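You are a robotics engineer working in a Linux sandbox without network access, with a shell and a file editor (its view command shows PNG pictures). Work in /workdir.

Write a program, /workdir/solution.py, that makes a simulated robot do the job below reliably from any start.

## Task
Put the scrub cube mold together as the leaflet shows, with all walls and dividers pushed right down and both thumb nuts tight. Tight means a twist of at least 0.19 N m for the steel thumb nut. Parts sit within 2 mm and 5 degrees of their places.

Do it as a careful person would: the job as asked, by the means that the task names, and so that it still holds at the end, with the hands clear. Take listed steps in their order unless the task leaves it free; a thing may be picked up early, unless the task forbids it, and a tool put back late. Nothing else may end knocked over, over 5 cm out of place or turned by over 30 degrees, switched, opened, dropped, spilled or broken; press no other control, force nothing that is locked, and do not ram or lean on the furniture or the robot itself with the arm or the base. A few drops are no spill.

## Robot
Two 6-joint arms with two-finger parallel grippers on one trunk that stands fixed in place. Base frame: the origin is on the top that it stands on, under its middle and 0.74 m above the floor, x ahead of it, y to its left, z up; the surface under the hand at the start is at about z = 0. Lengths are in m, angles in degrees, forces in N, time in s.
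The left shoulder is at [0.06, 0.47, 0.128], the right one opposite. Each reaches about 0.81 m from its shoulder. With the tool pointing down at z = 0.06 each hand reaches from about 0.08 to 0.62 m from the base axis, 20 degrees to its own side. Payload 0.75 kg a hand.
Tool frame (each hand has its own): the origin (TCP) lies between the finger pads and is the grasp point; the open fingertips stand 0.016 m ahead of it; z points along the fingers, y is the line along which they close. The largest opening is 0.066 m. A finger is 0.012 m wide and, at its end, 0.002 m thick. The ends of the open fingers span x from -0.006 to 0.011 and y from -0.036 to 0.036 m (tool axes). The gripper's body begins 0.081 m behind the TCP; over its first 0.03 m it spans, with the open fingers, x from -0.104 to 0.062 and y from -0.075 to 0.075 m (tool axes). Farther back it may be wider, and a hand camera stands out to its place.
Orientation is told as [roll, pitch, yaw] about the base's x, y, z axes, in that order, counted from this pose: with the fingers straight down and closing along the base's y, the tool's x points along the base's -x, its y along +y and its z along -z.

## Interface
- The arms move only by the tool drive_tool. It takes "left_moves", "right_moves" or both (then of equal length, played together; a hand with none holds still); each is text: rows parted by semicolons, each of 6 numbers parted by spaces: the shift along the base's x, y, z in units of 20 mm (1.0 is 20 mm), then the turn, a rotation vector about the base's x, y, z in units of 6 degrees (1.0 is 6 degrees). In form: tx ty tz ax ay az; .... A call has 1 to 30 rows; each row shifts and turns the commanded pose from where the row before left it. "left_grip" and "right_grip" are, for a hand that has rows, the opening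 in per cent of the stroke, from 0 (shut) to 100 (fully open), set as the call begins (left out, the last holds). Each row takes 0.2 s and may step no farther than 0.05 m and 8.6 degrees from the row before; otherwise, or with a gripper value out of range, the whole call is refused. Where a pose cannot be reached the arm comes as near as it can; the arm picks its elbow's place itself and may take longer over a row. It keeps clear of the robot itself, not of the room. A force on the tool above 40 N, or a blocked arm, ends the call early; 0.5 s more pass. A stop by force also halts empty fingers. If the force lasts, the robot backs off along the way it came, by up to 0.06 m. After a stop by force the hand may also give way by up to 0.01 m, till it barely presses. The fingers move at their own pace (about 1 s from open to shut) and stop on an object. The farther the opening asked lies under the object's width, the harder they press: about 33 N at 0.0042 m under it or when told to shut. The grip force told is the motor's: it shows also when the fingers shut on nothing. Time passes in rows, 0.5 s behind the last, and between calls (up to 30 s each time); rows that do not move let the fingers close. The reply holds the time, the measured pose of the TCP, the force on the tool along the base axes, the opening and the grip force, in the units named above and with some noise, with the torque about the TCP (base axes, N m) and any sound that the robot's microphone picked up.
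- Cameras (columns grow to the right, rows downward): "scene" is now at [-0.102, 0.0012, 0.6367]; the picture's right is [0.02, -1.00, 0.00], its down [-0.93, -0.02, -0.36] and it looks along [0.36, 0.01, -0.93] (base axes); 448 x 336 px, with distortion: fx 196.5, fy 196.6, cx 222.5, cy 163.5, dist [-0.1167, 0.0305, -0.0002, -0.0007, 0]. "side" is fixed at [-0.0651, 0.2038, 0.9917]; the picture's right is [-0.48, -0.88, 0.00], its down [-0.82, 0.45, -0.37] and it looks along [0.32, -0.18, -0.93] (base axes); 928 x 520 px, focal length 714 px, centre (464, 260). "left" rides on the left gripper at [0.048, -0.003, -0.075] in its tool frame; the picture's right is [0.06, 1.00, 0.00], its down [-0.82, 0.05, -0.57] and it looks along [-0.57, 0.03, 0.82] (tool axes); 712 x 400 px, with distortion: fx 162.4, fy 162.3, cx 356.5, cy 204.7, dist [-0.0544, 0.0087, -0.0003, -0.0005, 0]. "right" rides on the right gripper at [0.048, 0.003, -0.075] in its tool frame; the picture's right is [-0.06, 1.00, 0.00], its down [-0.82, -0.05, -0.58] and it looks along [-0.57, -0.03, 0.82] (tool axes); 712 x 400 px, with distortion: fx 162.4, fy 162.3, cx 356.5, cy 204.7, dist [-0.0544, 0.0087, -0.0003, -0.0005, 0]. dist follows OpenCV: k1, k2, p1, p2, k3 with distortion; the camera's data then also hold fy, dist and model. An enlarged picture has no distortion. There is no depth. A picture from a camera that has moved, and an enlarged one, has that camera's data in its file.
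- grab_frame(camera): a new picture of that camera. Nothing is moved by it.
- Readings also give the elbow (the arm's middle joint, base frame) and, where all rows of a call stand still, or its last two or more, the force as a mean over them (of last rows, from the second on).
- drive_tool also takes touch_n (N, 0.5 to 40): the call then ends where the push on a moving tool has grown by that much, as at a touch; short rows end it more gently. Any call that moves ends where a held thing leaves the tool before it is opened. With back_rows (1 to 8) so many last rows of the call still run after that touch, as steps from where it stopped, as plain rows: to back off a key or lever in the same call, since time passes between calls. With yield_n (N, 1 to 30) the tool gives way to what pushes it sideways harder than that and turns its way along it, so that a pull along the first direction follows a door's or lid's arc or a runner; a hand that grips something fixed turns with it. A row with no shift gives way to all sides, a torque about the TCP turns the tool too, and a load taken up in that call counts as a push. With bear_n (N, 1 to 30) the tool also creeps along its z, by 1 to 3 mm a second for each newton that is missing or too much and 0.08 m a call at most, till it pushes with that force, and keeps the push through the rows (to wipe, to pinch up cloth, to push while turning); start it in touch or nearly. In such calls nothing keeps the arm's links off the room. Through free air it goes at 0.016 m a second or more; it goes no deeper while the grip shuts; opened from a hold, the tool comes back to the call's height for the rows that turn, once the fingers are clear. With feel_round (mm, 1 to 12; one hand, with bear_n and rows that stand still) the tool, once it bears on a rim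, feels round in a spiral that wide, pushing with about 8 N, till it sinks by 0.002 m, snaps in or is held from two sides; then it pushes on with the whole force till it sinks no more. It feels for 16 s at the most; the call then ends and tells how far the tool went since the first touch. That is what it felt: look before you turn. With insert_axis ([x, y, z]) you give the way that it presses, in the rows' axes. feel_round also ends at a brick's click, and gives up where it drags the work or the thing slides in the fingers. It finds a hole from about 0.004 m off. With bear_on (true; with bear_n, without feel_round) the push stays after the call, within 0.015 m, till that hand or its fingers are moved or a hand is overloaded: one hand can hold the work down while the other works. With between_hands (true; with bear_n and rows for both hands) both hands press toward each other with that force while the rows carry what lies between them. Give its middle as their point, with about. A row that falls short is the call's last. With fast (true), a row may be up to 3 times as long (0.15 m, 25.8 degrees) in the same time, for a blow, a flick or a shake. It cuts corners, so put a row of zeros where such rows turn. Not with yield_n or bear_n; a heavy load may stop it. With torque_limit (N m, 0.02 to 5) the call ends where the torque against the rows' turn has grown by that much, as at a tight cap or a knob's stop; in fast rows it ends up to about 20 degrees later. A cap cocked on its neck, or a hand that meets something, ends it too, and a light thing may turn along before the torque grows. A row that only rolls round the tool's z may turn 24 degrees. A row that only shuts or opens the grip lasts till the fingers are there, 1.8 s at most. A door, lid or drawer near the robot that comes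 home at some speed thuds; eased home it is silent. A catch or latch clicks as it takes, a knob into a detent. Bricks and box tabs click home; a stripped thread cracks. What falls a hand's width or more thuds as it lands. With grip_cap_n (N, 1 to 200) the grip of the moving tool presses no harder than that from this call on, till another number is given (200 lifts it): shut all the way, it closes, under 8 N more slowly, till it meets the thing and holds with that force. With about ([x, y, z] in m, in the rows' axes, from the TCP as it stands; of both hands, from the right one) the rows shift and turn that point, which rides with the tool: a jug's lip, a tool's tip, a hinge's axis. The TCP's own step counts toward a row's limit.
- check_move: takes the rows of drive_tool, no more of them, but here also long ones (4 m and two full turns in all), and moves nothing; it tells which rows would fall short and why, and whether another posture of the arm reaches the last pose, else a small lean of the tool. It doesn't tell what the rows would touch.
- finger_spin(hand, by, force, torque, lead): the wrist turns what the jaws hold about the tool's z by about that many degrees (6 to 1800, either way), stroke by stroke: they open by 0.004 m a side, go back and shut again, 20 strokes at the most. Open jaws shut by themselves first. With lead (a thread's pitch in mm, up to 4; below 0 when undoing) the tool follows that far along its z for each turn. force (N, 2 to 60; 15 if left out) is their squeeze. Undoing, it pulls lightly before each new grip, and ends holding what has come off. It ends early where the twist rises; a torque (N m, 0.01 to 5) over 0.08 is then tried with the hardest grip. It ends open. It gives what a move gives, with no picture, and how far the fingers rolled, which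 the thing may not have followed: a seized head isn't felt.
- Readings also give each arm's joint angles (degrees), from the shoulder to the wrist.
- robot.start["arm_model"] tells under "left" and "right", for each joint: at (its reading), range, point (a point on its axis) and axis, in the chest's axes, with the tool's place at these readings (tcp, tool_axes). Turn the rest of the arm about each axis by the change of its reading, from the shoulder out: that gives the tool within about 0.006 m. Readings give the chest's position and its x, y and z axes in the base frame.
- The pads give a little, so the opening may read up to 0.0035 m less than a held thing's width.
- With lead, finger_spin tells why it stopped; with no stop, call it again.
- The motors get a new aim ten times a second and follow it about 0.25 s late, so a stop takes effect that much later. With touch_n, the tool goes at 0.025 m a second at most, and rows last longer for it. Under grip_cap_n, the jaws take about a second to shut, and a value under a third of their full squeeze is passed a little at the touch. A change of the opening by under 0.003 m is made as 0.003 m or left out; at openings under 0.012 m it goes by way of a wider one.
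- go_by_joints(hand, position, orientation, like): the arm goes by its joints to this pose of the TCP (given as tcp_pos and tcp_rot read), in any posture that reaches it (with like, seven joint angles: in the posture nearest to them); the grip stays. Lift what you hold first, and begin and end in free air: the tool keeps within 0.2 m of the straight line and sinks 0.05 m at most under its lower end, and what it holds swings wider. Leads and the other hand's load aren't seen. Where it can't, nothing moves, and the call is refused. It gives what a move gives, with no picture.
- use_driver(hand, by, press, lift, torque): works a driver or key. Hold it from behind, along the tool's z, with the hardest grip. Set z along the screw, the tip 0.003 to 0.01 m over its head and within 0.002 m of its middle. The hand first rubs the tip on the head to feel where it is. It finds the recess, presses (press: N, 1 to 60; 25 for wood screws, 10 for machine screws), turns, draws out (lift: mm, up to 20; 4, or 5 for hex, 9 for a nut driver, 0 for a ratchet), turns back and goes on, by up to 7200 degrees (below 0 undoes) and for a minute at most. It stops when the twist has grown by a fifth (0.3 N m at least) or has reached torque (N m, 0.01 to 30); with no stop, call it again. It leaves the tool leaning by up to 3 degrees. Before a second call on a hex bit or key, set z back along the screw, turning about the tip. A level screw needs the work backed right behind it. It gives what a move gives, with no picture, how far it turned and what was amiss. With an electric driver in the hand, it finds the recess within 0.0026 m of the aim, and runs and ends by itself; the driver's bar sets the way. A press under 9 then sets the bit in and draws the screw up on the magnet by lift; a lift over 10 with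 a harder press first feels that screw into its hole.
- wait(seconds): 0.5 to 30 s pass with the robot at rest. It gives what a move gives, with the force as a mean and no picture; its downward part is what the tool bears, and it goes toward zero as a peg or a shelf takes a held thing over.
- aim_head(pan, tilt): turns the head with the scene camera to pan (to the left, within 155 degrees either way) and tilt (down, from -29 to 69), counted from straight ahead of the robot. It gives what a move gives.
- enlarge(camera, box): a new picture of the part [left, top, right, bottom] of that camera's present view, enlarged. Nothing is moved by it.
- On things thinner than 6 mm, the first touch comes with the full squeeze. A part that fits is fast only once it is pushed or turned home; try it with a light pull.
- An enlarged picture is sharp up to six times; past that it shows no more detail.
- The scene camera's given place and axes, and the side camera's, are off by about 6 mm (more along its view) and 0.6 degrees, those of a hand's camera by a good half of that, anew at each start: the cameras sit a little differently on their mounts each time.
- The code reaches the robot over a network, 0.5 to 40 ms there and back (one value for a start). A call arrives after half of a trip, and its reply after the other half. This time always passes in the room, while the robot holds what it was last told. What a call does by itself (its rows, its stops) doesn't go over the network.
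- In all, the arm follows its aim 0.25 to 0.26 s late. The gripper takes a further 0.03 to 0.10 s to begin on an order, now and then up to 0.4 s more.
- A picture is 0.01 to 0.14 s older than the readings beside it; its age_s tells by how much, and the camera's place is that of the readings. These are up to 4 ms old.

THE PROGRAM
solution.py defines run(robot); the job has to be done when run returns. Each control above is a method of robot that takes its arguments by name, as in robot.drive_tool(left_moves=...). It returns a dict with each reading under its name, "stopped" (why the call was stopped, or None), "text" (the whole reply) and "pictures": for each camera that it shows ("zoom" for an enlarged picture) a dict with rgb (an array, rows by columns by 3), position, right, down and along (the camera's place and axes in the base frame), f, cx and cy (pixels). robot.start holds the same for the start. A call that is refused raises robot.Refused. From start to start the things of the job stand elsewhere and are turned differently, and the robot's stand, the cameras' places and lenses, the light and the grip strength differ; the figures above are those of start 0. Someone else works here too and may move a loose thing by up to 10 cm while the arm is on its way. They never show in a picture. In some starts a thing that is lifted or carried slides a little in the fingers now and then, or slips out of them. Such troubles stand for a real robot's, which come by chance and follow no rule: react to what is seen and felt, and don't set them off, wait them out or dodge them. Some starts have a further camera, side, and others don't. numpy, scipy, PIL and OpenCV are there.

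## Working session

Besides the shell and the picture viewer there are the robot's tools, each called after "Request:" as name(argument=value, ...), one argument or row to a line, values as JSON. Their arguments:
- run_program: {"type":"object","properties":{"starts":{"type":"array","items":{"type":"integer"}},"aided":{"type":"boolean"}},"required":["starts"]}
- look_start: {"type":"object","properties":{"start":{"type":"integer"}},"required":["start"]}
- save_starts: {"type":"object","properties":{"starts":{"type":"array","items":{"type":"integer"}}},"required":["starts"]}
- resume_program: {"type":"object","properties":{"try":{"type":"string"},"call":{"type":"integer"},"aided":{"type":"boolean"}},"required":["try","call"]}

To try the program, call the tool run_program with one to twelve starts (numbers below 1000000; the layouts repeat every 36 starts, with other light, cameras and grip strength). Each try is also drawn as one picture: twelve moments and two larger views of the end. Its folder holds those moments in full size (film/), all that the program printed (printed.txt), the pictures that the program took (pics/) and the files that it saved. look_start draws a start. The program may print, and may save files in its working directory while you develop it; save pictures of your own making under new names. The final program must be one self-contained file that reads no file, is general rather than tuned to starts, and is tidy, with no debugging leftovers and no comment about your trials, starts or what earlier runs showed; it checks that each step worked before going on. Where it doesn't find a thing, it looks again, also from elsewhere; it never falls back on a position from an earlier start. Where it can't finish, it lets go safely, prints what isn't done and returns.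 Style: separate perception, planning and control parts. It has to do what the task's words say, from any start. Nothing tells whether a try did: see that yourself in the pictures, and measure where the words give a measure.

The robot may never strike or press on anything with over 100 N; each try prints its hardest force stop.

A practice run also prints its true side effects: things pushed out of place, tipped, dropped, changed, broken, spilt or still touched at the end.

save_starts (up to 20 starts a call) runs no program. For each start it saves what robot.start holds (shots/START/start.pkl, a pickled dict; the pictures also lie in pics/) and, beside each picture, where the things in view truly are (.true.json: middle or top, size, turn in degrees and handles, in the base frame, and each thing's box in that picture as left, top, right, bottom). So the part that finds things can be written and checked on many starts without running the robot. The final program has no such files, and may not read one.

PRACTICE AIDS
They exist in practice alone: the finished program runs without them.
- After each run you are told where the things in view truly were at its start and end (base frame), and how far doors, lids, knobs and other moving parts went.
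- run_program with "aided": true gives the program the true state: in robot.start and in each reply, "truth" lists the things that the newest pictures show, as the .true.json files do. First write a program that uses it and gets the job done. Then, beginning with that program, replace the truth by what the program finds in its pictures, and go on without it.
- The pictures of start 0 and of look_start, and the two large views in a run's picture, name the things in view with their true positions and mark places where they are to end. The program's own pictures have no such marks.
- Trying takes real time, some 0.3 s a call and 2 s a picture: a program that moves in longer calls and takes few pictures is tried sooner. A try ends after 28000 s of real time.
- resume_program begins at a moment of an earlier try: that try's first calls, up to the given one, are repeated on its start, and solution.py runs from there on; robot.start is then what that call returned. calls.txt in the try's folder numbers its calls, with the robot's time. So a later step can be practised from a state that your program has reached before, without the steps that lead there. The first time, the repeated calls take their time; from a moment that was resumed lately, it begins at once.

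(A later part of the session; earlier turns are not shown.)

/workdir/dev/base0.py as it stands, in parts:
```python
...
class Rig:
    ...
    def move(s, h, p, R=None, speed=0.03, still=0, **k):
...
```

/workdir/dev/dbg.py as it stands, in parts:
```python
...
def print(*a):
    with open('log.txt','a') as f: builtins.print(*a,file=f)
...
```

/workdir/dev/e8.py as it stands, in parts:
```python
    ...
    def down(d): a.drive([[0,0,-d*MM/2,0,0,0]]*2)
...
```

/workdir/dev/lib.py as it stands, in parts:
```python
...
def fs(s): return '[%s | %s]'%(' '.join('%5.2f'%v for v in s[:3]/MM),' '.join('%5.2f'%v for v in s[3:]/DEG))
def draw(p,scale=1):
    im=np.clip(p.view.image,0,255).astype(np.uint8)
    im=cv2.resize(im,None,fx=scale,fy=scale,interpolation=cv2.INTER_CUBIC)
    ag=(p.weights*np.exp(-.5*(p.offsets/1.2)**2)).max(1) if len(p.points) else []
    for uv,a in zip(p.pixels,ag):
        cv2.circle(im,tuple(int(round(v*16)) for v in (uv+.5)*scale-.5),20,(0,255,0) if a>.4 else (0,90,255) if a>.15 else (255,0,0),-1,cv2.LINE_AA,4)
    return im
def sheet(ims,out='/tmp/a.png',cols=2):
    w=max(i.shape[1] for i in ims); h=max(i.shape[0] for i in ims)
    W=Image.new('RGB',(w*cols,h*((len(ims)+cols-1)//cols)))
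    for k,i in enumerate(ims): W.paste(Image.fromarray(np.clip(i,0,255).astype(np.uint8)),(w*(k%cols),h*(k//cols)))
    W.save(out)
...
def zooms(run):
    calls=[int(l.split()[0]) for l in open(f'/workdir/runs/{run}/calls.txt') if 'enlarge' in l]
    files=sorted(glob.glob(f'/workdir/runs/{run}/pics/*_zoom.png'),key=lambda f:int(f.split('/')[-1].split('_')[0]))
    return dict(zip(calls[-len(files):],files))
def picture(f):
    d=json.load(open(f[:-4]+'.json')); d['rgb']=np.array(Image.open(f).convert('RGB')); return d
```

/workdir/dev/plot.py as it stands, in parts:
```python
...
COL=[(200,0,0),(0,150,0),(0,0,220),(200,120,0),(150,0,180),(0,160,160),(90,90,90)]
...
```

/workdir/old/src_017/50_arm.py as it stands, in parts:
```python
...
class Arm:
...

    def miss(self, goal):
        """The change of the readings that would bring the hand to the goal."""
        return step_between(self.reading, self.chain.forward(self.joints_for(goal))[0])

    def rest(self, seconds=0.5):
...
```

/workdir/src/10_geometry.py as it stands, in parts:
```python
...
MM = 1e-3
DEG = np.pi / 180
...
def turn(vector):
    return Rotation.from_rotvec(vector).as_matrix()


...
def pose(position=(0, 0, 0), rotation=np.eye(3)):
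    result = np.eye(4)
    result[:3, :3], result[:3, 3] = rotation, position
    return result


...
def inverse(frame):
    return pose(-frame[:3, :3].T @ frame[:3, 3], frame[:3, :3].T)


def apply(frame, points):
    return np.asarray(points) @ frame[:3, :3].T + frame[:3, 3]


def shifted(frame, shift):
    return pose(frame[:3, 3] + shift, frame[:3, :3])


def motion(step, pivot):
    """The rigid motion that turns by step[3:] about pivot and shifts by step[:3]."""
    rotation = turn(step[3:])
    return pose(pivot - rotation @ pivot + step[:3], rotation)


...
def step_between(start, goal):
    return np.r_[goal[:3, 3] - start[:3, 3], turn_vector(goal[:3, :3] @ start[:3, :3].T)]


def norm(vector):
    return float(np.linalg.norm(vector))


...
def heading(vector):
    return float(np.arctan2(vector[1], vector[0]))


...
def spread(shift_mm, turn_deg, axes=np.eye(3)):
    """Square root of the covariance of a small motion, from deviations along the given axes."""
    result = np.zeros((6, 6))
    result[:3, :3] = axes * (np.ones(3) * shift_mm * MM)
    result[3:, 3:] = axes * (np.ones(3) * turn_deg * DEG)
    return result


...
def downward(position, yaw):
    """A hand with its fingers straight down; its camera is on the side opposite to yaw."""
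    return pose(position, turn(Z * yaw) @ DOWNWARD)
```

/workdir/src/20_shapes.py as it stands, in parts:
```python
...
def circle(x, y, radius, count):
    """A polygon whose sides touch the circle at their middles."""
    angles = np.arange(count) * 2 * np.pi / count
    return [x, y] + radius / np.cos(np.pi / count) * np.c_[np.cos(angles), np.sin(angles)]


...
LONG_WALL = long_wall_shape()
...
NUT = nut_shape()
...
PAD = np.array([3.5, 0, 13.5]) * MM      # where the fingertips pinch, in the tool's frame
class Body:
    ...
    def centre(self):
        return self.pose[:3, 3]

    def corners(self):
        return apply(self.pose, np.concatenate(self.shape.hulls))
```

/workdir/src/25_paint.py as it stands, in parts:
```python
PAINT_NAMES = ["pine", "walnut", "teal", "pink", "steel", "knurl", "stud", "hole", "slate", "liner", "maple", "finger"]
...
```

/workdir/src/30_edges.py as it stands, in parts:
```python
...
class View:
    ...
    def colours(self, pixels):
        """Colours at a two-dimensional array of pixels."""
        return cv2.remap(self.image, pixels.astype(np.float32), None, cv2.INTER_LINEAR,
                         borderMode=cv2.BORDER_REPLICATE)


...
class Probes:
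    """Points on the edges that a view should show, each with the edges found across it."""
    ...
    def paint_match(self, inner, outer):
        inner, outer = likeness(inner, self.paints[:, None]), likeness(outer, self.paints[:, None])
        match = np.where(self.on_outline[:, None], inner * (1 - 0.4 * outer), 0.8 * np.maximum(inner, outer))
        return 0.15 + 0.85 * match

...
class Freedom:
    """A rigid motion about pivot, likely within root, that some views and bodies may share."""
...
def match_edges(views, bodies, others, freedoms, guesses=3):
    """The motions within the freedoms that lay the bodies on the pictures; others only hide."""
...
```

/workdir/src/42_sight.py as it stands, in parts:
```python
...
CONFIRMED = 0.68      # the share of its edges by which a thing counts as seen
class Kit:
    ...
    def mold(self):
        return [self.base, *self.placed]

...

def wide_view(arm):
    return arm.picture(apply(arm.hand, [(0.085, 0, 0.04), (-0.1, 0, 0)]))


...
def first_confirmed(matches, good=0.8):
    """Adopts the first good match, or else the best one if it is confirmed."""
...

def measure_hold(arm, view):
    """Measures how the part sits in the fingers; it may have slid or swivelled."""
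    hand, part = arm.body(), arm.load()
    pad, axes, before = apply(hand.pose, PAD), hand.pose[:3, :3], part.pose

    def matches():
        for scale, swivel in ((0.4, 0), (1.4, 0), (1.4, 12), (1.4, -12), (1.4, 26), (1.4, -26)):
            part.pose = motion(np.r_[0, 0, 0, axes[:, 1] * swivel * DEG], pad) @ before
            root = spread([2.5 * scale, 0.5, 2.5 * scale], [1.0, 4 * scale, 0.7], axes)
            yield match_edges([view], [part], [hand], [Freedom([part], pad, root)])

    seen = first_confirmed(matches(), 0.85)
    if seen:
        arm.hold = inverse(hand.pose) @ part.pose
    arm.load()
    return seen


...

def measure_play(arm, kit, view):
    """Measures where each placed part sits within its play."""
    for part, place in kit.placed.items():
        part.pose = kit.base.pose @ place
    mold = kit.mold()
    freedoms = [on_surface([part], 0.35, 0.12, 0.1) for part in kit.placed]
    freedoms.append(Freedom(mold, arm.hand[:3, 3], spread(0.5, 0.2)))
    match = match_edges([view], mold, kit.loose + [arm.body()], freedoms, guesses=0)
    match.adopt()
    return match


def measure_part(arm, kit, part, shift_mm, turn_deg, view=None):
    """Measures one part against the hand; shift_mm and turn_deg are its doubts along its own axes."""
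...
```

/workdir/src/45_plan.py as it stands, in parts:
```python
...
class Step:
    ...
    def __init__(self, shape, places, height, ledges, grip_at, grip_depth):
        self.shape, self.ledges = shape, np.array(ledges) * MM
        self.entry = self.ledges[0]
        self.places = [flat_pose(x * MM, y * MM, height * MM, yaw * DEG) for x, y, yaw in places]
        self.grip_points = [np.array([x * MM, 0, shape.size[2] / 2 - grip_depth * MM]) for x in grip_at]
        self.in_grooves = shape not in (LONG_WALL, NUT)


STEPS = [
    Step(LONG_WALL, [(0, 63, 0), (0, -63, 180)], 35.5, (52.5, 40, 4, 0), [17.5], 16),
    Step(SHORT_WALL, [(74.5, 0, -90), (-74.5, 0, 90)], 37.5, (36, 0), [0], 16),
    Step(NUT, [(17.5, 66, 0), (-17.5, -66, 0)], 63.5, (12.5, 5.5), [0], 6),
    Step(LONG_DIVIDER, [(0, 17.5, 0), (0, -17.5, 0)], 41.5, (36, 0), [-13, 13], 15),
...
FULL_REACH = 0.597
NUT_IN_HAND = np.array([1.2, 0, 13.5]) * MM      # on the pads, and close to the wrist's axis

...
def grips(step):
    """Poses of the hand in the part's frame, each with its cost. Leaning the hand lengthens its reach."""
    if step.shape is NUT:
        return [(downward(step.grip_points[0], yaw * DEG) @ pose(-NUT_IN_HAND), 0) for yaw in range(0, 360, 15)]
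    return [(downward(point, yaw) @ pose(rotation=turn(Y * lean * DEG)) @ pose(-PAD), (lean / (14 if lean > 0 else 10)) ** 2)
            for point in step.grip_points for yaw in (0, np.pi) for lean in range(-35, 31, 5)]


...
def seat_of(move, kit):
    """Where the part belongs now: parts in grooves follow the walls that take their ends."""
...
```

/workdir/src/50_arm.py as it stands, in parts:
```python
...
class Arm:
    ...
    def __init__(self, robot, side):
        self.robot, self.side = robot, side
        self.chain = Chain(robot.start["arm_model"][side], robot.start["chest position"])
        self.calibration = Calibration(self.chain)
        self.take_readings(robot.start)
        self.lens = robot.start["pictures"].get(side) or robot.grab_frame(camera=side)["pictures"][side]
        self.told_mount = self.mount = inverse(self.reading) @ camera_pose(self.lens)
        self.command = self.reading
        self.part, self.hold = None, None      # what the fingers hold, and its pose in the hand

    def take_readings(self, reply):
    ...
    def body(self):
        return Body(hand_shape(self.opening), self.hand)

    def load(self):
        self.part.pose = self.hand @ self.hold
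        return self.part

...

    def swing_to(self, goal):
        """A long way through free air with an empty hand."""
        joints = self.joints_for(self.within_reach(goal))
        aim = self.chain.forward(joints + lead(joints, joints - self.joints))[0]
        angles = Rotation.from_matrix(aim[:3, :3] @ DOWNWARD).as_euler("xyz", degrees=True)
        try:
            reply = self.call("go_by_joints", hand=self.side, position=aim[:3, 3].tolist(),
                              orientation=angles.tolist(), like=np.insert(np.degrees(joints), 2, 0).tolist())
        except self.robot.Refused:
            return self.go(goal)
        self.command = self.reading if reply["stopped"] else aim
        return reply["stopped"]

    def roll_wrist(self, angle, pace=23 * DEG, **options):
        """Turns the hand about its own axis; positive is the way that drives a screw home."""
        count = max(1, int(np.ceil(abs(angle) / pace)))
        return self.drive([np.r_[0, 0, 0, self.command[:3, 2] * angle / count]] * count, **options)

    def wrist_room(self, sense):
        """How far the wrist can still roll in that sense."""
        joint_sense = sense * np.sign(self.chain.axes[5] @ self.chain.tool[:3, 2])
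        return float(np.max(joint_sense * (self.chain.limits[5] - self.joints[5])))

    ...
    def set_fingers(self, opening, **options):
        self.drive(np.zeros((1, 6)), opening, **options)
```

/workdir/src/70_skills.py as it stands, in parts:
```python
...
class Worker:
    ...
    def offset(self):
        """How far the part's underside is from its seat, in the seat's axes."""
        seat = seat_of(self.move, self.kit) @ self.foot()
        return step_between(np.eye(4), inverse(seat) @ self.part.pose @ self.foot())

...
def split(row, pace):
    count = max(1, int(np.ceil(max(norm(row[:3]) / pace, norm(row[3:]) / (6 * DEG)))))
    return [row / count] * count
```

View /tmp/b.png

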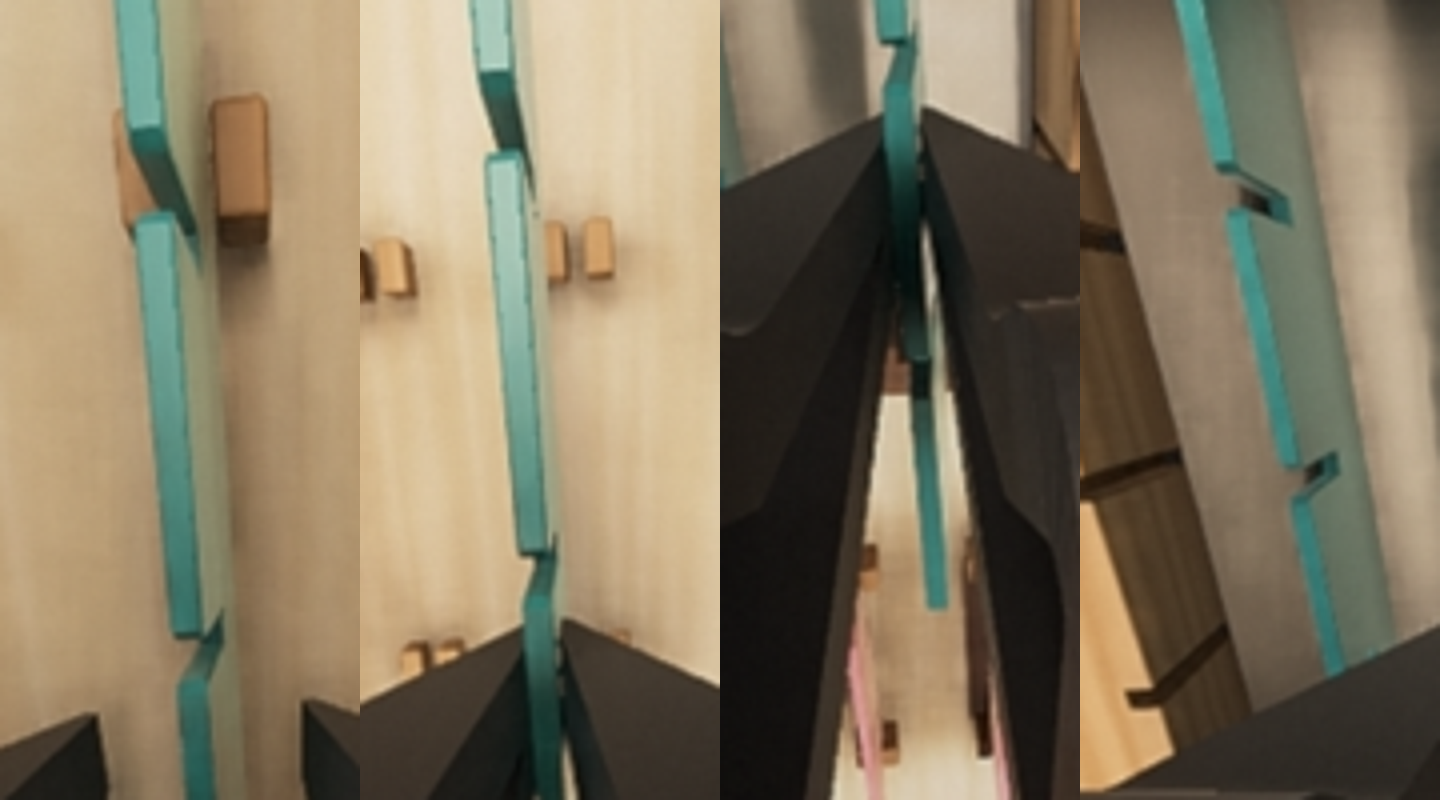

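```bash
cd /workdir; cat >> dev/lib.py <<'EOF'
class Replay:
    def __init__(s,run): s.z=zooms(run); s.n=0
    def enlarge(s,**k): return {'pictures':{'zoom':picture(s.z[s.n])}}
def restore(run,n):
    P=Replay(run); P.n=n; G=globals()
    class U(pickle.Unpickler):
        def persistent_load(s,k): return P if k=='robot' else eval(k,G)
    return P,U(open('/workdir/runs/%s/ck_%d.pkl'%(run,n),'rb')).load()
def cks(run): return [(int(l.split()[2]),l.split()[3]) for l in open(f'/workdir/runs/{run}/log.txt') if l.startswith('== checkpoint')]
EOF
cd dev; cat > p1.py <<'EOF'
from lib import *
from plot import COL
S=[]
for k,s in enumerate((1,3,4,8)):
    run=f'017_start{s}'
    for n,tag in cks(run):
        if tag!='lower': continue
        P,((kit,arms),w)=restore(run,n); a=w.arm; v=wide_view(a)
        for bodies,others in ((kit.mold(),kit.loose+[a.body()]),([w.part],[a.body()]),([kit.board],kit.bodies()+[a.body()])):
            p=Probes(v,bodies,others,5)
            if not len(p.points): continue
            ok=((p.weights*np.exp(-.5*(p.offsets/.8)**2)).max(1)>.3)&p.on_outline
            c=v.colours((p.pixels-2*p.normals)[None])[0]
            S+=[(k,pp,*cc) for pp,cc in zip(p.paints[ok],c[ok])]
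S=np.array(S); ims=[]
for i,name in enumerate(PAINT_NAMES[:-1]):
    im=np.full((300,350,3),255,np.uint8); T=S[S[:,1]==i]
    for g in np.arange(-1,1.1,.25): cv2.line(im,(int(175+g*160),0),(int(175+g*160),300),(220 if g else 120,)*3); cv2.line(im,(0,int(100-g*160)),(350,int(100-g*160)),(220 if g else 120,)*3)
    L=np.log(T[:,2:]+20)
    for t,l in zip(T,L): cv2.circle(im,(int(175+(l[0]-l[1])*160),int(100-(l[2]-l[1])*160)),1,COL[int(t[0])],-1)
    cv2.putText(im,name+' '+str(np.percentile(T[:,2:].mean(1),[3,50,97]).round() if len(T) else ''),(5,15),0,.5,(0,0,0),1,16); ims.append(im)
sheet(ims,cols=4)
EOF
python3 p1.py
```

```text
(no output)
```

View /tmp/a.png

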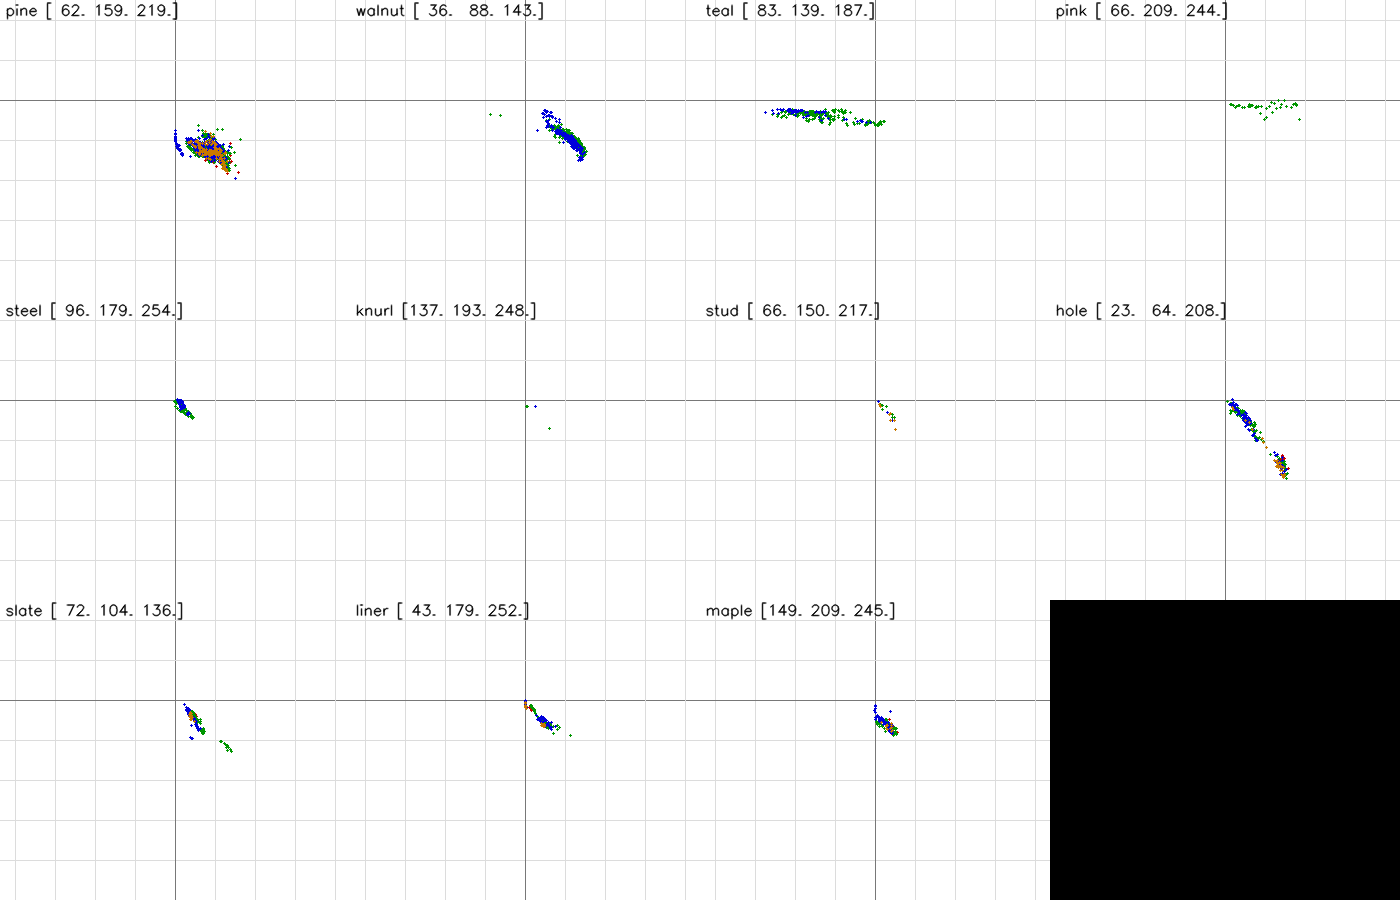

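```bash
cd /workdir; cat > src/25_paint.py <<'EOF'
# ======================================================================
# Perception: colours
# ======================================================================

PAINTS = {      # ranges of redness, blueness and brightness
    "pine": ((0.0, 0.42), (-0.55, -0.2), (50, 235)),
    "walnut": ((0.12, 0.45), (-0.42, -0.04), (25, 160)),
    "teal": ((-1.0, -0.12), (-0.18, 0.08), (30, 235)),
    "pink": ((0.03, 0.8), (-0.1, 0.1), (45, 250)),
    "steel": ((-0.05, 0.12), (-0.12, 0.05), (80, 255)),
    "knurl": ((-0.05, 0.22), (-0.3, 0.05), (40, 255)),
    "stud": ((-0.05, 0.22), (-0.3, 0.05), (25, 255)),
    "hole": ((-0.1, 0.5), (-0.6, 0.1), (0, 150)),
    "slate": ((-0.05, 0.2), (-0.23, 0.08), (15, 150)),
    "liner": ((-0.05, 0.22), (-0.22, 0.05), (60, 255)),
    "maple": ((-0.02, 0.18), (-0.28, -0.02), (110, 255)),
    "finger": ((-0.15, 0.25), (-0.25, 0.15), (0, 110)),
}
PAINT_NAMES, PAINT_RANGES = list(PAINTS), np.array(list(PAINTS.values()))


def tints(rgb):
    """Redness and blueness (log ratios to green) and brightness."""
    logs = np.log(rgb + 20)
    return np.stack([logs[..., 0] - logs[..., 1], logs[..., 2] - logs[..., 1], rgb.mean(-1)], -1)


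def likeness(rgb, paints):
    """From 1 for colours within the paints' ranges to 0 for those well outside."""
    seen, ranges = tints(rgb), PAINT_RANGES[paints]
    outside = (seen - np.clip(seen, ranges[..., 0], ranges[..., 1])) / [0.06, 0.06, 25]
    return np.exp(-0.5 * (outside ** 2).sum(-1))


EOF
python3 - <<'EOF'
p='src/30_edges.py'; s=open(p).read()
s=s.replace("return 0.15 + 0.85 * match","return 0.1 + 0.9 * match")
open(p,'w').write(s)

p='src/42_sight.py'; s=open(p).read()
a=s.index('def measure_hold'); b=s.index('def measure_play')
s=s[:a]+'''def squared(hold):
    """The hold nearest to this one in which the part lies flat between the pads."""
    across = hold[:3, np.argmax(np.abs(hold[1, :3]))]
    hold = motion(np.r_[0, 0, 0, np.cross(across * np.sign(across[1]), Y)], PAD) @ hold
    return shifted(hold, -Y * hold[1, 3])


def measure_hold(arm, view):
    """Measures how the part sits in the fingers; it may have slid or swivelled."""
    hand, part = arm.body(), arm.part
    pad, axes = apply(hand.pose, PAD), hand.pose[:3, :3]

    def fit(slide_mm, swivel_deg=0):
        part.pose = motion(np.r_[0, 0, 0, axes[:, 1] * swivel_deg * DEG], pad) @ hand.pose @ arm.steady_hold
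        root = spread([slide_mm, 0.5, slide_mm], [0.7, 1.3 * slide_mm, 0.6], axes)
        return match_edges([view], [part], [hand], [Freedom([part], pad, root)])

    best = fit(0.7)
    for swivel in (0, 12, -12, 26, -26):
        if best.support < (0.82 if swivel else 0.96):
            slid = fit(3.5, swivel)
            best = slid if slid.support > best.support + 0.04 else best
    if best.support > CONFIRMED:
        arm.hold = inverse(hand.pose) @ best.moved[part].pose
        change = step_between(arm.steady_hold, squared(arm.hold))
        if norm(change[:3]) > 1.2 * MM or norm(change[3:]) > 1.2 * DEG:
            arm.steady_hold = squared(arm.hold)
    arm.load()
    return best.support > CONFIRMED


def measure_mold(arm, kit, view):
    """Measures the mold, with all that sits in it, against the hand."""
    hand, mold = arm.body(), kit.mold()
    others = kit.loose + [hand]
    set_level(mold, kit.board.centre[2], hand.centre)
    return first_confirmed(
        match_edges([view], mold, others, [Freedom(mold, hand.centre, spread([shift, shift, 0.9], [0.3, 0.3, angle]))])
        for shift, angle in ((1, 0.4), (4, 3)))


'''+s[b:]
s=s.replace('''def wide_view(arm):''','''def set_level(bodies, height, pivot):
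    """Tips and lifts the bodies together till the first stands upright with its centre at the height."""
    tip = motion(np.r_[0, 0, 0, np.cross(bodies[0].pose[:3, 2], Z)], pivot)
    tip[2, 3] += height - apply(tip, bodies[0].centre)[2]
    for body in bodies:
        body.pose = tip @ body.pose


def wide_view(arm):''')
open(p,'w').write(s)

p='src/50_arm.py'; s=open(p).read()
s=s.replace('''        self.part, self.hold = None, None      # what the fingers hold, and its pose in the hand
''','''        self.part = None
        self.hold = self.steady_hold = None      # the part's pose in the hand: as last seen, and since it last slid
''')
s=s.replace('''    def swing_to(self, goal):''','''    def miss(self, goal):
        return step_between(self.hand, goal)

    def swing_to(self, goal):''')
open(p,'w').write(s)

p='src/45_plan.py'; s=open(p).read()
s=s.replace('''        self.grip_points = [np.array([x * MM, 0, shape.size[2] / 2 - grip_depth * MM]) for x in grip_at]
''','''        self.grip_points, self.grip_depth = [X * x * MM + Z * shape.size[2] / 2 for x in grip_at], grip_depth * MM
''')
s=s.replace('''        return [(downward(step.grip_points[0], yaw * DEG) @ pose(-NUT_IN_HAND), 0) for yaw in range(0, 360, 15)]
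    return [(downward(point, yaw) @ pose(rotation=turn(Y * lean * DEG)) @ pose(-PAD), (lean / (14 if lean > 0 else 10)) ** 2)
''','''        return [(step.grip(step.grip_points[0], yaw * DEG), 0) for yaw in range(0, 360, 15)]
    return [(step.grip(point, yaw, lean * DEG), (lean / (14 if lean > 0 else 10)) ** 2)
''')
s=s.replace('''        self.in_grooves = shape not in (LONG_WALL, NUT)
''','''        self.in_grooves = shape not in (LONG_WALL, NUT)

    def grip(self, point, yaw, lean=0.0):
        """The pose of a hand whose fingers pass the part's top at the point."""
        pinch = NUT_IN_HAND if self.shape is NUT else PAD
        return downward(point, yaw) @ pose(rotation=turn(Y * lean)) @ pose(Z * self.grip_depth - pinch)
''')
s=s.replace("np.array([1.2, 0, 13.5])","np.array([1.0, 0, 13.5])")
open(p,'w').write(s)
EOF
cd dev; cat > p2.py <<'EOF'
from lib import *
import lib
run,n=sys.argv[1],int(sys.argv[2])
P,((kit,arms),w)=restore(run,n); a=w.arm; a.steady_hold=squared(inverse(w.move.grip)); ims=[]
M=[]; me=lib.match_edges
def me2(*x,**k): m=me(*x,**k); M.append(m); return m
lib.match_edges=me2
for c in [k for k in P.z if k>=n][:int(sys.argv[3])][::int(sys.argv[4]) if len(sys.argv)>4 else 1]:
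    P.n=c; v=wide_view(a); M.clear(); ok=measure_hold(a,v); h=[round(m.support,2) for m in M]; m=max(M,key=lambda m:m.support); ims.append(draw(m.probes[0],2)[:,600:840]); M.clear(); measure_mold(a,kit,v)
    print(c,'hold',fs(step_between(inverse(w.move.grip),a.hold)),h,m.count,'%.1f'%m.state[-1],'off',fs(w.offset()),[round(m.support,2) for m in M])
sheet(ims[:6],cols=6)
EOF
python3 p2.py 017_start4 504 16;  python3 p2.py 017_start1 47 30 3; python3 p2.py 017_start3 748 16 2; python3 p2.py 017_start8 114 18 2
```

```text
504 hold [ 0.24  0.12 -0.01 | -0.16 -0.07  0.17] [0.91, 0.9] 66 -0.1 off [ 1.91  4.44 84.56 |  3.78 -0.62  0.87] [0.93]
506 hold [ 0.25  0.15 -0.02 | -0.16 -0.01  0.13] [0.92, 0.92] 66 -0.1 off [ 0.91  6.06 53.17 |  3.74 -1.09  0.26] [0.92]
508 hold [ 0.27  0.10 -0.16 | -0.09  0.14  0.21] [0.92, 0.93] 65 -0.2 off [ 3.68  3.57 43.64 |  3.02 -2.65  0.07] [0.92]
510 hold [ 0.27  0.10 -0.17 | -0.08  0.13  0.20] [0.92, 0.94] 65 -0.1 off [ 2.21  2.28 43.65 |  2.94 -2.67  0.10] [0.94]
512 hold [ 0.28  0.09 -0.13 | -0.02  0.21  0.19] [0.88, 0.91] 65 -0.1 off [ 2.96  2.24 40.23 |  2.82 -3.02  0.03] [0.93]
514 hold [ 0.24  0.06 -0.22 |  0.01  0.20  0.23] [0.89, 0.9] 65 -0.1 off [ 3.40  2.42 34.57 |  2.78 -4.11  0.17] [0.93]
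516 hold [-0.12  0.01  0.89 |  0.17 -0.92  0.47] [0.9, 0.92] 66 0.1 off [ 3.33  5.49 25.72 |  3.25 -4.78 -0.32] [0.93]
518 hold [-0.78  0.08 -0.02 | -0.03 -4.74  0.23] [0.87, 0.93] 66 -0.1 off [ 4.87 -0.61 50.42 |  3.02 -9.14  0.90] [0.93]
520 hold [-0.78  0.07 -0.00 | -0.02 -4.80  0.21] [0.92, 0.95] 67 0.1 off [ 4.05 -1.08 47.15 |  2.62 -9.78  1.03] [0.94]
522 hold [-1.08  0.11 -1.26 |  0.01 -6.42  0.15] [0.91, 0.95] 65 0.2 off [ 4.59  0.00 44.79 |  2.85 -11.30  0.87] [0.93]
524 hold [-1.07  0.12 -1.26 | -0.01 -6.45  0.14] [0.96] 65 0.2 off [ 5.87  1.78 43.53 |  3.17 -11.61  0.60] [0.93]
526 hold [-1.07  0.12 -1.25 | -0.02 -6.39  0.14] [0.93, 0.93] 65 0.2 off [ 7.09  1.40 39.33 |  3.09 -11.87  0.64] [0.93]
528 hold [-1.01  0.06 -0.96 |  0.06 -6.66  0.22] [0.95, 0.93] 67 0.0 off [ 7.09  1.64 24.98 |  3.06 -12.04  0.51] [0.92]
530 hold [-2.19  0.03  0.07 |  0.18 -12.45  0.21] [0.84, 0.95] 66 0.1 off [ 7.93  1.78 19.61 |  3.35 -16.19  0.27] [0.91]
532 hold [-2.28  0.11  0.20 | -0.03 -12.69  0.35] [0.95, 0.94] 66 0.1 off [ 8.32  1.55 19.54 |  3.12 -15.57  0.47] [0.91]
534 hold [-2.37  0.05  0.16 |  0.02 -12.73  0.23] [0.91, 0.93] 66 0.3 off [ 8.64  1.50 19.65 |  2.97 -14.97  0.40] [0.92]
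47 hold [ 0.92  0.05 -0.98 | -0.10  0.52 -0.55] [0.99] 113 -0.0 off [ 3.85 -0.17 85.72 |  2.79 -2.14  0.56] [1.0]
53 hold [ 1.24  0.01  1.65 |  0.03  3.42 -0.38] [0.91, 0.99] 106 -0.2 off [ 0.28  0.25 55.15 | -0.06 -1.83 -0.14] [1.0]
59 hold [ 1.25  0.00  1.63 |  0.03  3.41 -0.38] [0.99] 106 -0.2 off [ 0.76 -0.93 52.74 | -0.80 -0.41  0.01] [1.0]
65 hold [ 1.25 -0.02  1.66 |  0.10  3.44 -0.35] [0.99] 106 -0.2 off [ 0.90 -0.02 40.33 | -0.62  0.30  0.34] [1.0]
71 hold [ 1.37 -0.00  1.85 |  0.08  4.08 -0.30] [0.99] 106 -0.2 off [-0.14 -0.29 31.92 | -0.48 -0.99 -0.02] [1.0]
77 hold [ 1.37  0.00  1.86 |  0.17  4.11 -0.32] [1.0] 106 -0.2 off [ 0.03 -0.38 19.24 | -0.46 -0.29  0.25] [1.0]
83 hold [ 1.38 -0.01  1.88 |  0.19  4.20 -0.30] [0.98] 106 -0.1 off [-0.07 -0.46  7.37 | -0.54 -0.33  0.18] [1.0]
89 hold [ 1.41  0.02  1.94 |  0.19  4.34 -0.31] [0.99] 106 -0.0 off [-0.10 -0.25  2.30 | -0.65 -0.19 -0.37] [1.0]
95 hold [ 1.47  0.01  1.95 |  0.12  4.50 -0.27] [0.98] 106 -0.1 off [-0.21 -0.38  0.72 | -0.67  0.22 -0.07] [0.99]
101 hold [ 1.50 -0.02  1.93 |  0.20  4.53 -0.12] [0.98] 106 -0.0 off [-0.21 -0.36  0.56 | -0.62  0.12 -0.08] [1.0]
748 hold [ 0.31 -0.17 -1.81 | -0.20 -0.59  0.15] [0.85, 0.94] 25 -0.3 off [ 4.21  1.37 80.03 |  1.53 -1.02  0.68] [0.88]
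752 hold [ 0.28 -0.18 -1.80 | -0.23 -0.58  0.17] [1.0] 25 -0.2 off [ 0.37  0.07 48.67 | -1.45  1.98  0.28] [0.92]
756 hold [ 0.32 -0.19 -1.82 | -0.23 -0.57  0.17] [1.0] 25 -0.2 off [ 0.72 -0.39 41.48 | -1.16  1.84 -0.01] [0.93]
760 hold [ 0.22 -0.01 -1.88 | -0.07 -0.66  0.09] [0.96] 24 -0.3 off [ 0.42 -0.45 32.99 | -0.50  2.05  0.20] [0.93]
764 hold [-0.41 -0.03 -2.14 | -0.15 -1.03  0.19] [1.0] 25 -0.1 off [-0.29 -0.29 17.46 | -0.88  1.54  0.09] [0.92]
768 hold [-0.51  0.05 -1.88 |  0.16 -1.01 -0.20] [1.0] 25 0.0 off [ 0.03 -0.72  7.35 | -0.72 -0.36 -0.12] [0.91]
772 hold [-0.42  0.03 -1.86 |  0.30 -0.95 -0.42] [1.0] 25 -0.2 off [ 0.01 -0.54  7.37 | -0.41 -0.04 -0.12] [0.91]
776 hold [-0.46  0.04 -2.07 |  0.32 -1.06 -0.45] [1.0] 25 0.0 off [-0.06 -0.60  7.53 | -0.60 -0.30 -0.18] [0.91]
114 hold [-0.14 -0.09 -1.17 | -0.36  0.47 -0.06] [0.98] 102 0.2 off [-0.86  3.58 78.32 |  0.39 -0.03  0.04] [0.94]
118 hold [-0.11 -0.11 -1.22 | -0.31  0.56 -0.04] [0.99] 102 0.0 off [-0.06  0.10 58.59 | -0.72  0.10  0.10] [0.94]
122 hold [-0.09 -0.10 -1.31 | -0.34  0.59 -0.07] [0.98] 102 -0.1 off [ 0.42 -0.36 51.73 | -0.75 -0.15  0.04] [0.94]
126 hold [-0.10 -0.09 -1.33 | -0.39  0.56 -0.05] [0.97] 102 -0.0 off [-0.01  0.39 39.93 | -0.63  0.04 -0.27] [0.93]
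130 hold [-0.13 -0.09 -1.31 | -0.41  0.52 -0.07] [0.98] 102 -0.0 off [-0.08 -0.42 23.86 | -0.98  0.35 -0.07] [0.92]
134 hold [-0.18 -0.25 -0.86 | -0.15  0.14 -0.26] [0.95, 0.95] 102 -0.3 off [-0.28 -0.42  3.40 | -0.95 -0.29  0.03] [0.91]
138 hold [-0.19 -0.32 -0.92 | -0.15 -0.22 -0.41] [0.97] 100 -0.6 off [-0.52 -0.45  0.41 | -0.94 -0.23  0.21] [0.93]
142 hold [-0.23 -0.48 -0.70 | -0.15 -1.06 -0.59] [0.98] 100 -0.7 off [-0.32 -0.19  0.31 | -0.29 -0.16 -0.16] [0.91]
146 hold [-0.22 -0.50 -0.61 | -0.22 -1.97 -0.65] [0.97] 101 -0.4 off [-0.19 -0.10  0.14 | -0.30 -0.24 -0.21] [0.91]
```

```bash
cd /workdir; cat > src/70_skills.py <<'EOF'
# ======================================================================
# Control: taking, lowering and tightening
# ======================================================================

TIGHT = 0.19


class Trouble(Exception):
    """A move did not work out."""


class Worker:
    """Carries out one move with one arm."""
    CLEAR = 0.09          # above the base's foot, the studs and all that is built stay under this

    def __init__(self, move, kit):
        self.move, self.kit = move, kit
        self.arm, self.part, self.step = move.arm, move.part, move.step
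        self.thickness = self.part.shape.size[1]

    def go(self, *goals, **options):
        stopped = self.arm.go(*goals, **options)
        if stopped:
            raise Trouble(stopped)

    def rise(self):
        """Straight up till the hand and its load are above everything."""
        arm = self.arm
        lowest = (arm.load() if arm.part else arm.body()).corners()[:, 2].min()
        lift = self.kit.base.centre[2] + self.CLEAR - lowest
        if lift > 0.004:
            self.go(shifted(arm.hand, Z * lift), pace=0.02)

    def grips_part(self):
        return self.thickness - 0.0045 < self.arm.opening < self.thickness + 0.002 and self.arm.opening > 0.0004

    def take(self):
        arm, part = self.arm, self.part

        def short_of_grip(distance):
            return part.pose @ self.move.grip @ pose(-Z * distance)

        def look(shift_mm, turn_deg):
            self.kit.settle(part)
            if not measure_part(arm, self.kit, part, [shift_mm, shift_mm, 1], [1.2, 0.5, turn_deg]):
                raise Trouble(f"the {part.shape.name} is not where it was")

        self.rise()
        above = short_of_grip(0.07)
        above[2, 3] = max(above[2, 3], self.kit.base.centre[2] + self.CLEAR + 0.02)
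        arm.swing_to(above)
        arm.set_fingers(min(self.thickness + 0.02, arm.STROKE))
        look(3, 2)
        self.go(short_of_grip(0.028), pace=0.02)
        look(1.5, 1)
        for _ in range(4):
            self.go(short_of_grip(0), pace=0.012)
            look(1, 1)
            if norm(arm.miss(short_of_grip(0))[:3]) < 1.5 * MM:
                break
        arm.set_fingers(0)
        if not self.grips_part():
            raise Trouble(f"the fingers did not close on the {part.shape.name}")
        arm.part = part
        arm.hold = arm.steady_hold = squared(inverse(arm.hand) @ part.pose)
        self.go(shifted(arm.hand, Z * 0.02), pace=0.008)
        self.rise()

    def look(self):
        view = wide_view(self.arm)
        if self.arm.part and not (self.grips_part() and measure_hold(self.arm, view)):
            raise Trouble(f"the {self.part.shape.name} is not seen in the fingers")
        if not measure_mold(self.arm, self.kit, view):
            raise Trouble("the mold is not where it was")
        return view

    def foot(self):
        """The middle of the part's underside, as a frame of the part."""
        return pose(-Z * self.part.shape.size[2] / 2)

    def offset(self):
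        """How far the part's underside is from its seat, in the seat's axes."""
        seat = seat_of(self.move, self.kit) @ self.foot()
        return step_between(np.eye(4), inverse(seat) @ self.part.pose @ self.foot())

    def end_heights(self):
        offset = self.offset()
        return offset[2] + np.array([1, -1]) * offset[4] * self.part.shape.size[0] / 2

    def over_seat(self, height, attempt=0):
        """The hand's pose that holds the part at a height over its seat. Each attempt aims at another spot
        close by, and over grooves the end that the camera sees best hangs lower, to go in first."""
        half = max(self.part.shape.size[0] / 2, 0.05)
        x, y, swing = 0.4 * MM * np.sqrt(attempt) * np.sin(attempt * np.array([2.4, 2.4, 3.9]) + [np.pi / 2, 0, 0])
        entering = self.step.in_grooves and height > self.step.entry - 3.5 * MM
        dip = entering * np.sign(self.arm.hold[0, 0]) * 1.4 * MM
        foot = seat_of(self.move, self.kit) @ self.foot() @ pose((x, y, height), turn([0, dip / half, swing / half]))
        return foot @ inverse(self.arm.hold @ self.foot())

    def carry(self):
        if not measure_hold(self.arm, wide_view(self.arm)):
            raise Trouble(f"the {self.part.shape.name} is not seen in the fingers")
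        self.go(self.over_seat(self.CLEAR - self.move.seat[2, 3] + self.part.shape.size[2] / 2), pace=0.03)
        self.look()
        self.go(self.over_seat(self.step.entry + 0.008), pace=0.012)
        self.look()

    def dip(self, start, depth):
        """Lines the hand up at start, then pushes straight down."""
        for _ in range(3):
            self.go(start, pace=0.005)
            miss = self.arm.miss(start)
            if norm(miss[:2]) < 0.8 * MM and norm(miss[3:]) < 0.5 * DEG:
                break
        self.go(shifted(start, -Z * depth), pace=0.003)

    def lower(self):
        """Lets the part down. Where it catches, it is lifted a little and tried again a little firmer."""
        ledges, stalls, lowest = self.step.ledges, 0, np.inf
        for _ in range(70):
            height, ends = self.offset()[2], self.end_heights()
            if ends.max() - ledges[-1] < 1.2 * MM or (stalls > 1 and height - ledges[-1] < 1.5 * MM):
                return
            if stalls > 14:
                break
            gaps = np.subtract.outer(ends if self.step.in_grooves else [height], ledges)
            gap = 0 if stalls else gaps[gaps > -1.2 * MM].min(initial=height - ledges[-1])
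            if gap > 0.009:
                self.go(self.over_seat(height - min(gap - 2 * MM, 0.011)), pace=0.004)
            else:
                self.dip(self.over_seat(height - max(gap, 0) + 1.5 * MM, stalls), min(4.5 + 0.4 * stalls, 8) * MM)
            self.look()
            stalls = 0 if self.offset()[2] < lowest - 1.0 * MM else stalls + 1
            lowest = lowest if stalls else self.offset()[2]
        raise Trouble(f"the {self.part.shape.name} does not go in")

    def press_home(self):
        self.go(self.over_seat(-0.007), pace=0.004)
        self.go(self.over_seat(-0.001), pace=0.01)

    def let_go(self):
        arm = self.arm
        self.go(arm.hand, opening=self.thickness + 0.016)
        arm.set_fingers(self.thickness + 0.016)
        arm.part = None
        self.go(arm.hand @ pose(-Z * 0.03), pace=0.012)

    def nut_height(self):
        """How far the nut is above its seat."""
        view = self.look()
        self.part.pose = shifted(seat_of(self.move, self.kit), Z * self.offset()[2])
        if not measure_part(self.arm, self.kit, self.part, [0.3, 0.3, 1], [1, 1, 0], view):
            raise Trouble("the thumb nut is not seen on its stud")
        return self.offset()[2]

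    def regrip_nut(self):
        arm = self.arm
        arm.set_fingers(self.thickness + 0.016)
        arm.roll_wrist(12 * DEG - arm.wrist_room(-1))
        self.nut_height()
        top = apply(self.part.pose, self.step.grip_points[0])
        grip = self.step.grip(top, heading(-arm.hand[:3, 0]))
        for _ in range(3):
            self.go(grip)
            if norm(arm.miss(grip)[:2]) < 0.9 * MM:
                break
        arm.set_fingers(0)

    def tighten(self):
        """Runs the nut down by whole turns of the wrist, then twists it tight."""
        arm = self.arm
        arm.part = None
        for _ in range(14):
            if self.grips_part() and arm.roll_wrist(arm.wrist_room(1) - 20 * DEG, torque_limit=0.13):
                for ahead in np.arange(1.5, 10, 1.3) * DEG:
                    arm.roll_wrist(ahead)
                    twist = -arm.torque @ arm.reading[:3, 2]
                    if twist > TIGHT + 0.11:
                        break
                if twist > TIGHT + 0.06:
                    if self.nut_height() < 1.5 * MM:
                        return
                    raise Trouble("the thumb nut jams before it is down")
            self.regrip_nut()
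        raise Trouble("the thumb nut does not get tight")

    def work(self):
        self.take()
        self.carry()
        self.lower()
        if self.part.shape is NUT:
            self.tighten()
        else:
            self.press_home()
        self.let_go()


EOF
grep -n "TIGHT\|STOP\|hand \[" runs/017_start3/log.txt runs/017_start4/log.txt | cut -c15-130 | head -70; sed -n '433,445p' runs/017_start3/calls.txt
```

```text
3/log.txt:195:      hand [-0.88  0.71 12.34] [ 1.68 -1.22] base [257.74  74.29   9.63] -90.2
3/log.txt:198:      hand [-1.72  3.46 12.45] [ 0.59 -0.21] base [257.99  74.15   9.45] -90.5
3/log.txt:201:      hand [-0.1   2.27 14.19] [0.07 0.03] base [258.11  74.48   9.66] -90.4
3/log.txt:204:      hand [ 1.62 -0.15 13.71] [0.02 0.29] base [257.12  75.29   9.53] -90.8
3/log.txt:207:      hand [ 1.58 -0.06 13.99] [0.   0.33] base [257.05  75.01   9.6 ] -91.0
3/log.txt:210:      hand [ 1.08 -0.56 13.97] [-0.12  0.2 ] base [257.24  74.91   9.79] -91.0
3/log.txt:213:      hand [ 0.46  1.85 12.38] [-0.14  0.46] base [257.11  75.14   9.71] -91.0
3/log.txt:217:      hand [-0.8  -0.78 15.53] [-0.08 -0.1 ] base [255.45  76.78   9.74] -92.0
3/log.txt:220:      hand [-0.8  -0.91 15.97] [-0.08 -0.11] base [255.45  76.56   9.7 ] -92.2
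3/log.txt:223:      hand [-0.48 -0.8  16.08] [ 0.01 -0.08] base [255.39  76.57   9.65] -92.2
3/log.txt:226:      hand [-0.18  1.44 15.4 ] [-0.04  0.1 ] base [255.47  76.68   9.66] -92.2
3/log.txt:230:      hand [ 2.23  1.26 16.07] [0.13 0.22] base [254.22  78.31   9.62] -92.8
3/log.txt:233:      hand [ 0.99 -0.02 16.42] [0.2  0.05] base [254.14  78.14   9.64] -93.2
3/log.txt:236:      hand [-0.23 -0.54 17.16] [-0.02 -0.18] base [253.72  78.29   9.85] -93.3
3/log.txt:239:      hand [ 0.98 -0.21 17.92] [ 0.06 -0.12] base [253.63  79.18   9.57] -93.5
3/log.txt:242:      hand [ 0.83 -0.31 19.36] [ 0.08 -0.01] base [253.67  79.4    9.76] -93.6
3/log.txt:245:      hand [ 1.29 -1.14 19.56] [ 0.19 -0.23] base [253.59  78.93   9.46] -93.7
3/log.txt:248:      hand [ 0.6   0.44 16.59] [ 0.13 -0.17] base [253.43  78.79   9.7 ] -93.7
3/log.txt:249:   STOP 435 drive_tool stopped in row 12 (left hand): the torque grew by the amount asked; the command
3/log.txt:250:   STOP 443 drive_tool stopped in row 1 (left hand): the force on the tool passed its limit at 40 N (t
3/log.txt:253:      hand [ 6.37  8.59 17.72] [-1.29  1.66] base [252.89  76.92   9.67] -92.9
3/log.txt:256:      hand [ 3.99  2.86 17.47] [-0.49  0.56] base [252.74  77.16   9.71] -92.9
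3/log.txt:259:      hand [ 1.51  1.   14.31] [-0.15 -0.01] base [252.61  77.08   9.65] -92.8
3/log.txt:260:   STOP 452 drive_tool stopped in row 3 (left hand): the torque grew by the amount asked; the commande
3/log.txt:263:      hand [ 0.36  1.99 13.54] [-0.27  0.2 ] base [252.7   77.08   9.59] -92.8
3/log.txt:264:  TIGHT [-0.26 -0.05  0.37] base [252.7   77.08   9.59] -92.8
3/log.txt:297:      hand [-1.55  0.12  8.56] [-1.16 -0.73] base [253.42  77.34   9.34] -92.6
3/log.txt:300:      hand [-0.29  3.28 10.32] [-0.9   0.33] base [253.31  77.62   9.41] -92.8
3/log.txt:303:      hand [ 0.26  2.05 11.86] [-0.55  0.21] base [253.47  77.73   9.18] -92.7
3/log.txt:306:      hand [-0.61  1.29 12.09] [-0.29  0.36] base [253.33  77.71   9.2 ] -92.7
3/log.txt:309:      hand [-1.61 -0.17 13.14] [0.14 0.34] base [253.36  78.02   9.46] -92.4
3/log.txt:312:      hand [-1.61 -0.23 13.42] [0.15 0.33] base [253.36  78.31   9.45] -92.6
3/log.txt:315:      hand [-1.5   0.98 13.74] [-0.2  0.4] base [253.28  78.22   9.44] -92.6
3/log.txt:318:      hand [-0.89 -0.43 17.04] [-0.07 -0.03] base [253.56  79.12   9.4 ] -92.1
3/log.txt:321:      hand [-0.52  0.25 18.23] [-0.04 -0.01] base [253.41  79.05   9.26] -91.8
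3/log.txt:324:      hand [ 0.1  -0.77 18.48] [ 0.15 -0.31] base [253.43  79.34   9.29] -92.1
3/log.txt:327:      hand [-0.2  -0.29 16.33] [ 0.14 -0.32] base [253.79  79.24   9.4 ] -92.1
3/log.txt:330:      hand [-0.72 -0.19 16.36] [ 0.06 -0.17] base [253.48  80.02   9.43] -91.6
3/log.txt:333:      hand [-1.15 -0.24 17.33] [-0.01 -0.2 ] base [253.49  79.97   9.4 ] -91.3
3/log.txt:336:      hand [-0.21 -0.21 18.26] [ 0.15 -0.09] base [253.56  80.79   9.42] -91.1
3/log.txt:339:      hand [-0.98 -0.02 18.58] [0.06 0.05] base [253.85  81.01   9.27] -91.3
3/log.txt:342:      hand [-0.15 -1.39 18.7 ] [ 0.28 -0.34] base [253.74  80.99   9.29] -91.3
3/log.txt:345:      hand [-0.94 -0.17 15.45] [ 0.19 -0.19] base [253.87  81.25   9.62] -91.3
3/log.txt:346:   STOP 567 drive_tool stopped in row 14 (left hand): the torque grew by the amount asked; the command
3/log.txt:350:      hand [-0.58 -2.06 17.72] [-1.4   1.08] base [252.7   83.05   9.4 ] -90.5
3/log.txt:353:      hand [-0.08 -1.29  9.8 ] [-1.23  0.65] base [252.54  83.19   9.21] -90.5
3/log.txt:356:      hand [ 1.03  1.31 11.67] [-0.16  0.19] base [252.74  83.15   9.4 ] -90.5
3/log.txt:359:      hand [ 0.97  1.81 13.1 ] [-0.01  0.03] base [252.65  82.85   9.34] -90.5
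3/log.txt:360:   STOP 586 drive_tool stopped in row 2 (left hand): the torque grew by the amount asked; the commande
3/log.txt:363:      hand [-0.3   3.04 13.37] [-0.37  0.36] base [252.64  83.02   9.37] -90.5
3/log.txt:364:  TIGHT [-0.22 -0.13  0.28] base [252.64  83.02   9.37] -90.5
4/log.txt:165:      hand [-3.93  0.93 15.15] [ 0.29 -0.2 ] base [257.49  73.84   9.63] -89.9
4/log.txt:168:      hand [-3.94  0.95 14.97] [ 0.3  -0.22] base [257.47  73.94   9.65] -90.0
4/log.txt:171:      hand [-0.76  0.34 16.16] [ 0.06 -0.2 ] base [257.69  73.84   9.52] -90.0
4/log.txt:174:      hand [ 0.14  0.3  17.38] [-0.1  -0.14] base [257.42  73.86   9.78] -90.0
4/log.txt:177:      hand [ 0.03  0.44 17.3 ] [-0.2  -0.08] base [257.82  73.77   9.42] -89.9
4/log.txt:180:      hand [ 0.66 -0.46 17.62] [ 0.01 -0.26] base [257.68  73.82   9.61] -89.9
4/log.txt:183:      hand [ 0.79  0.03 17.37] [ 0.02 -0.16] base [257.54  73.83   9.6 ] -90.0
4/log.txt:186:      hand [ 0.24  1.42 16.7 ] [-0.13  0.17] base [257.5   73.67   9.74] -89.8
4/log.txt:189:      hand [-0.1   0.63 16.94] [-0.12  0.09] base [257.89  73.85   9.72] -89.9
4/log.txt:192:      hand [-0.48  1.44 17.16] [-0.24  0.35] base [257.68  73.86   9.43] -89.6
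4/log.txt:193:   STOP 359 drive_tool stopped in row 13 (left hand): the torque grew by the amount asked; the command
4/log.txt:196:      hand [ 4.09  1.89 18.  ] [-0.46  0.01] base [257.84  74.86   9.66] -89.4
4/log.txt:197:  TIGHT [0.09 0.16 0.29] base [257.84  74.86   9.66] -89.4
4/log.txt:218:      hand [-0.98  0.59  9.1 ] [ 1.17 -1.24] base [258.63  75.42   9.5 ] -89.3
4/log.txt:221:      hand [-2.09  4.65 10.89] [0.41 0.05] base [258.71  75.2    9.67] -89.4
4/log.txt:224:      hand [-0.72  2.5  14.02] [-0.05 -0.06] base [258.3   75.14   9.55] -89.4
4/log.txt:227:      hand [ 0.39 -0.14 14.45] [-0.15  0.08] base [258.05  75.73   9.77] -89.6
4/log.txt:230:      hand [ 0.1   0.44 14.94] [-0.24  0.35] base [257.98  75.71   9.71] -89.7
4/log.txt:233:      hand [-0.14  0.25 15.41] [-0.21  0.29] base [258.19  75.57   9.97] -89.7
433 369.2 s enlarge
434 370.4 s drive_tool
435 373.9 s drive_tool
436 374.6 s drive_tool
437 375.4 s drive_tool
438 376.1 s drive_tool
439 376.8 s drive_tool
440 377.5 s drive_tool
441 378.2 s drive_tool
442 378.9 s drive_tool
443 379.9 s drive_tool
444 381.1 s drive_tool
445 383.6 s drive_tool
```

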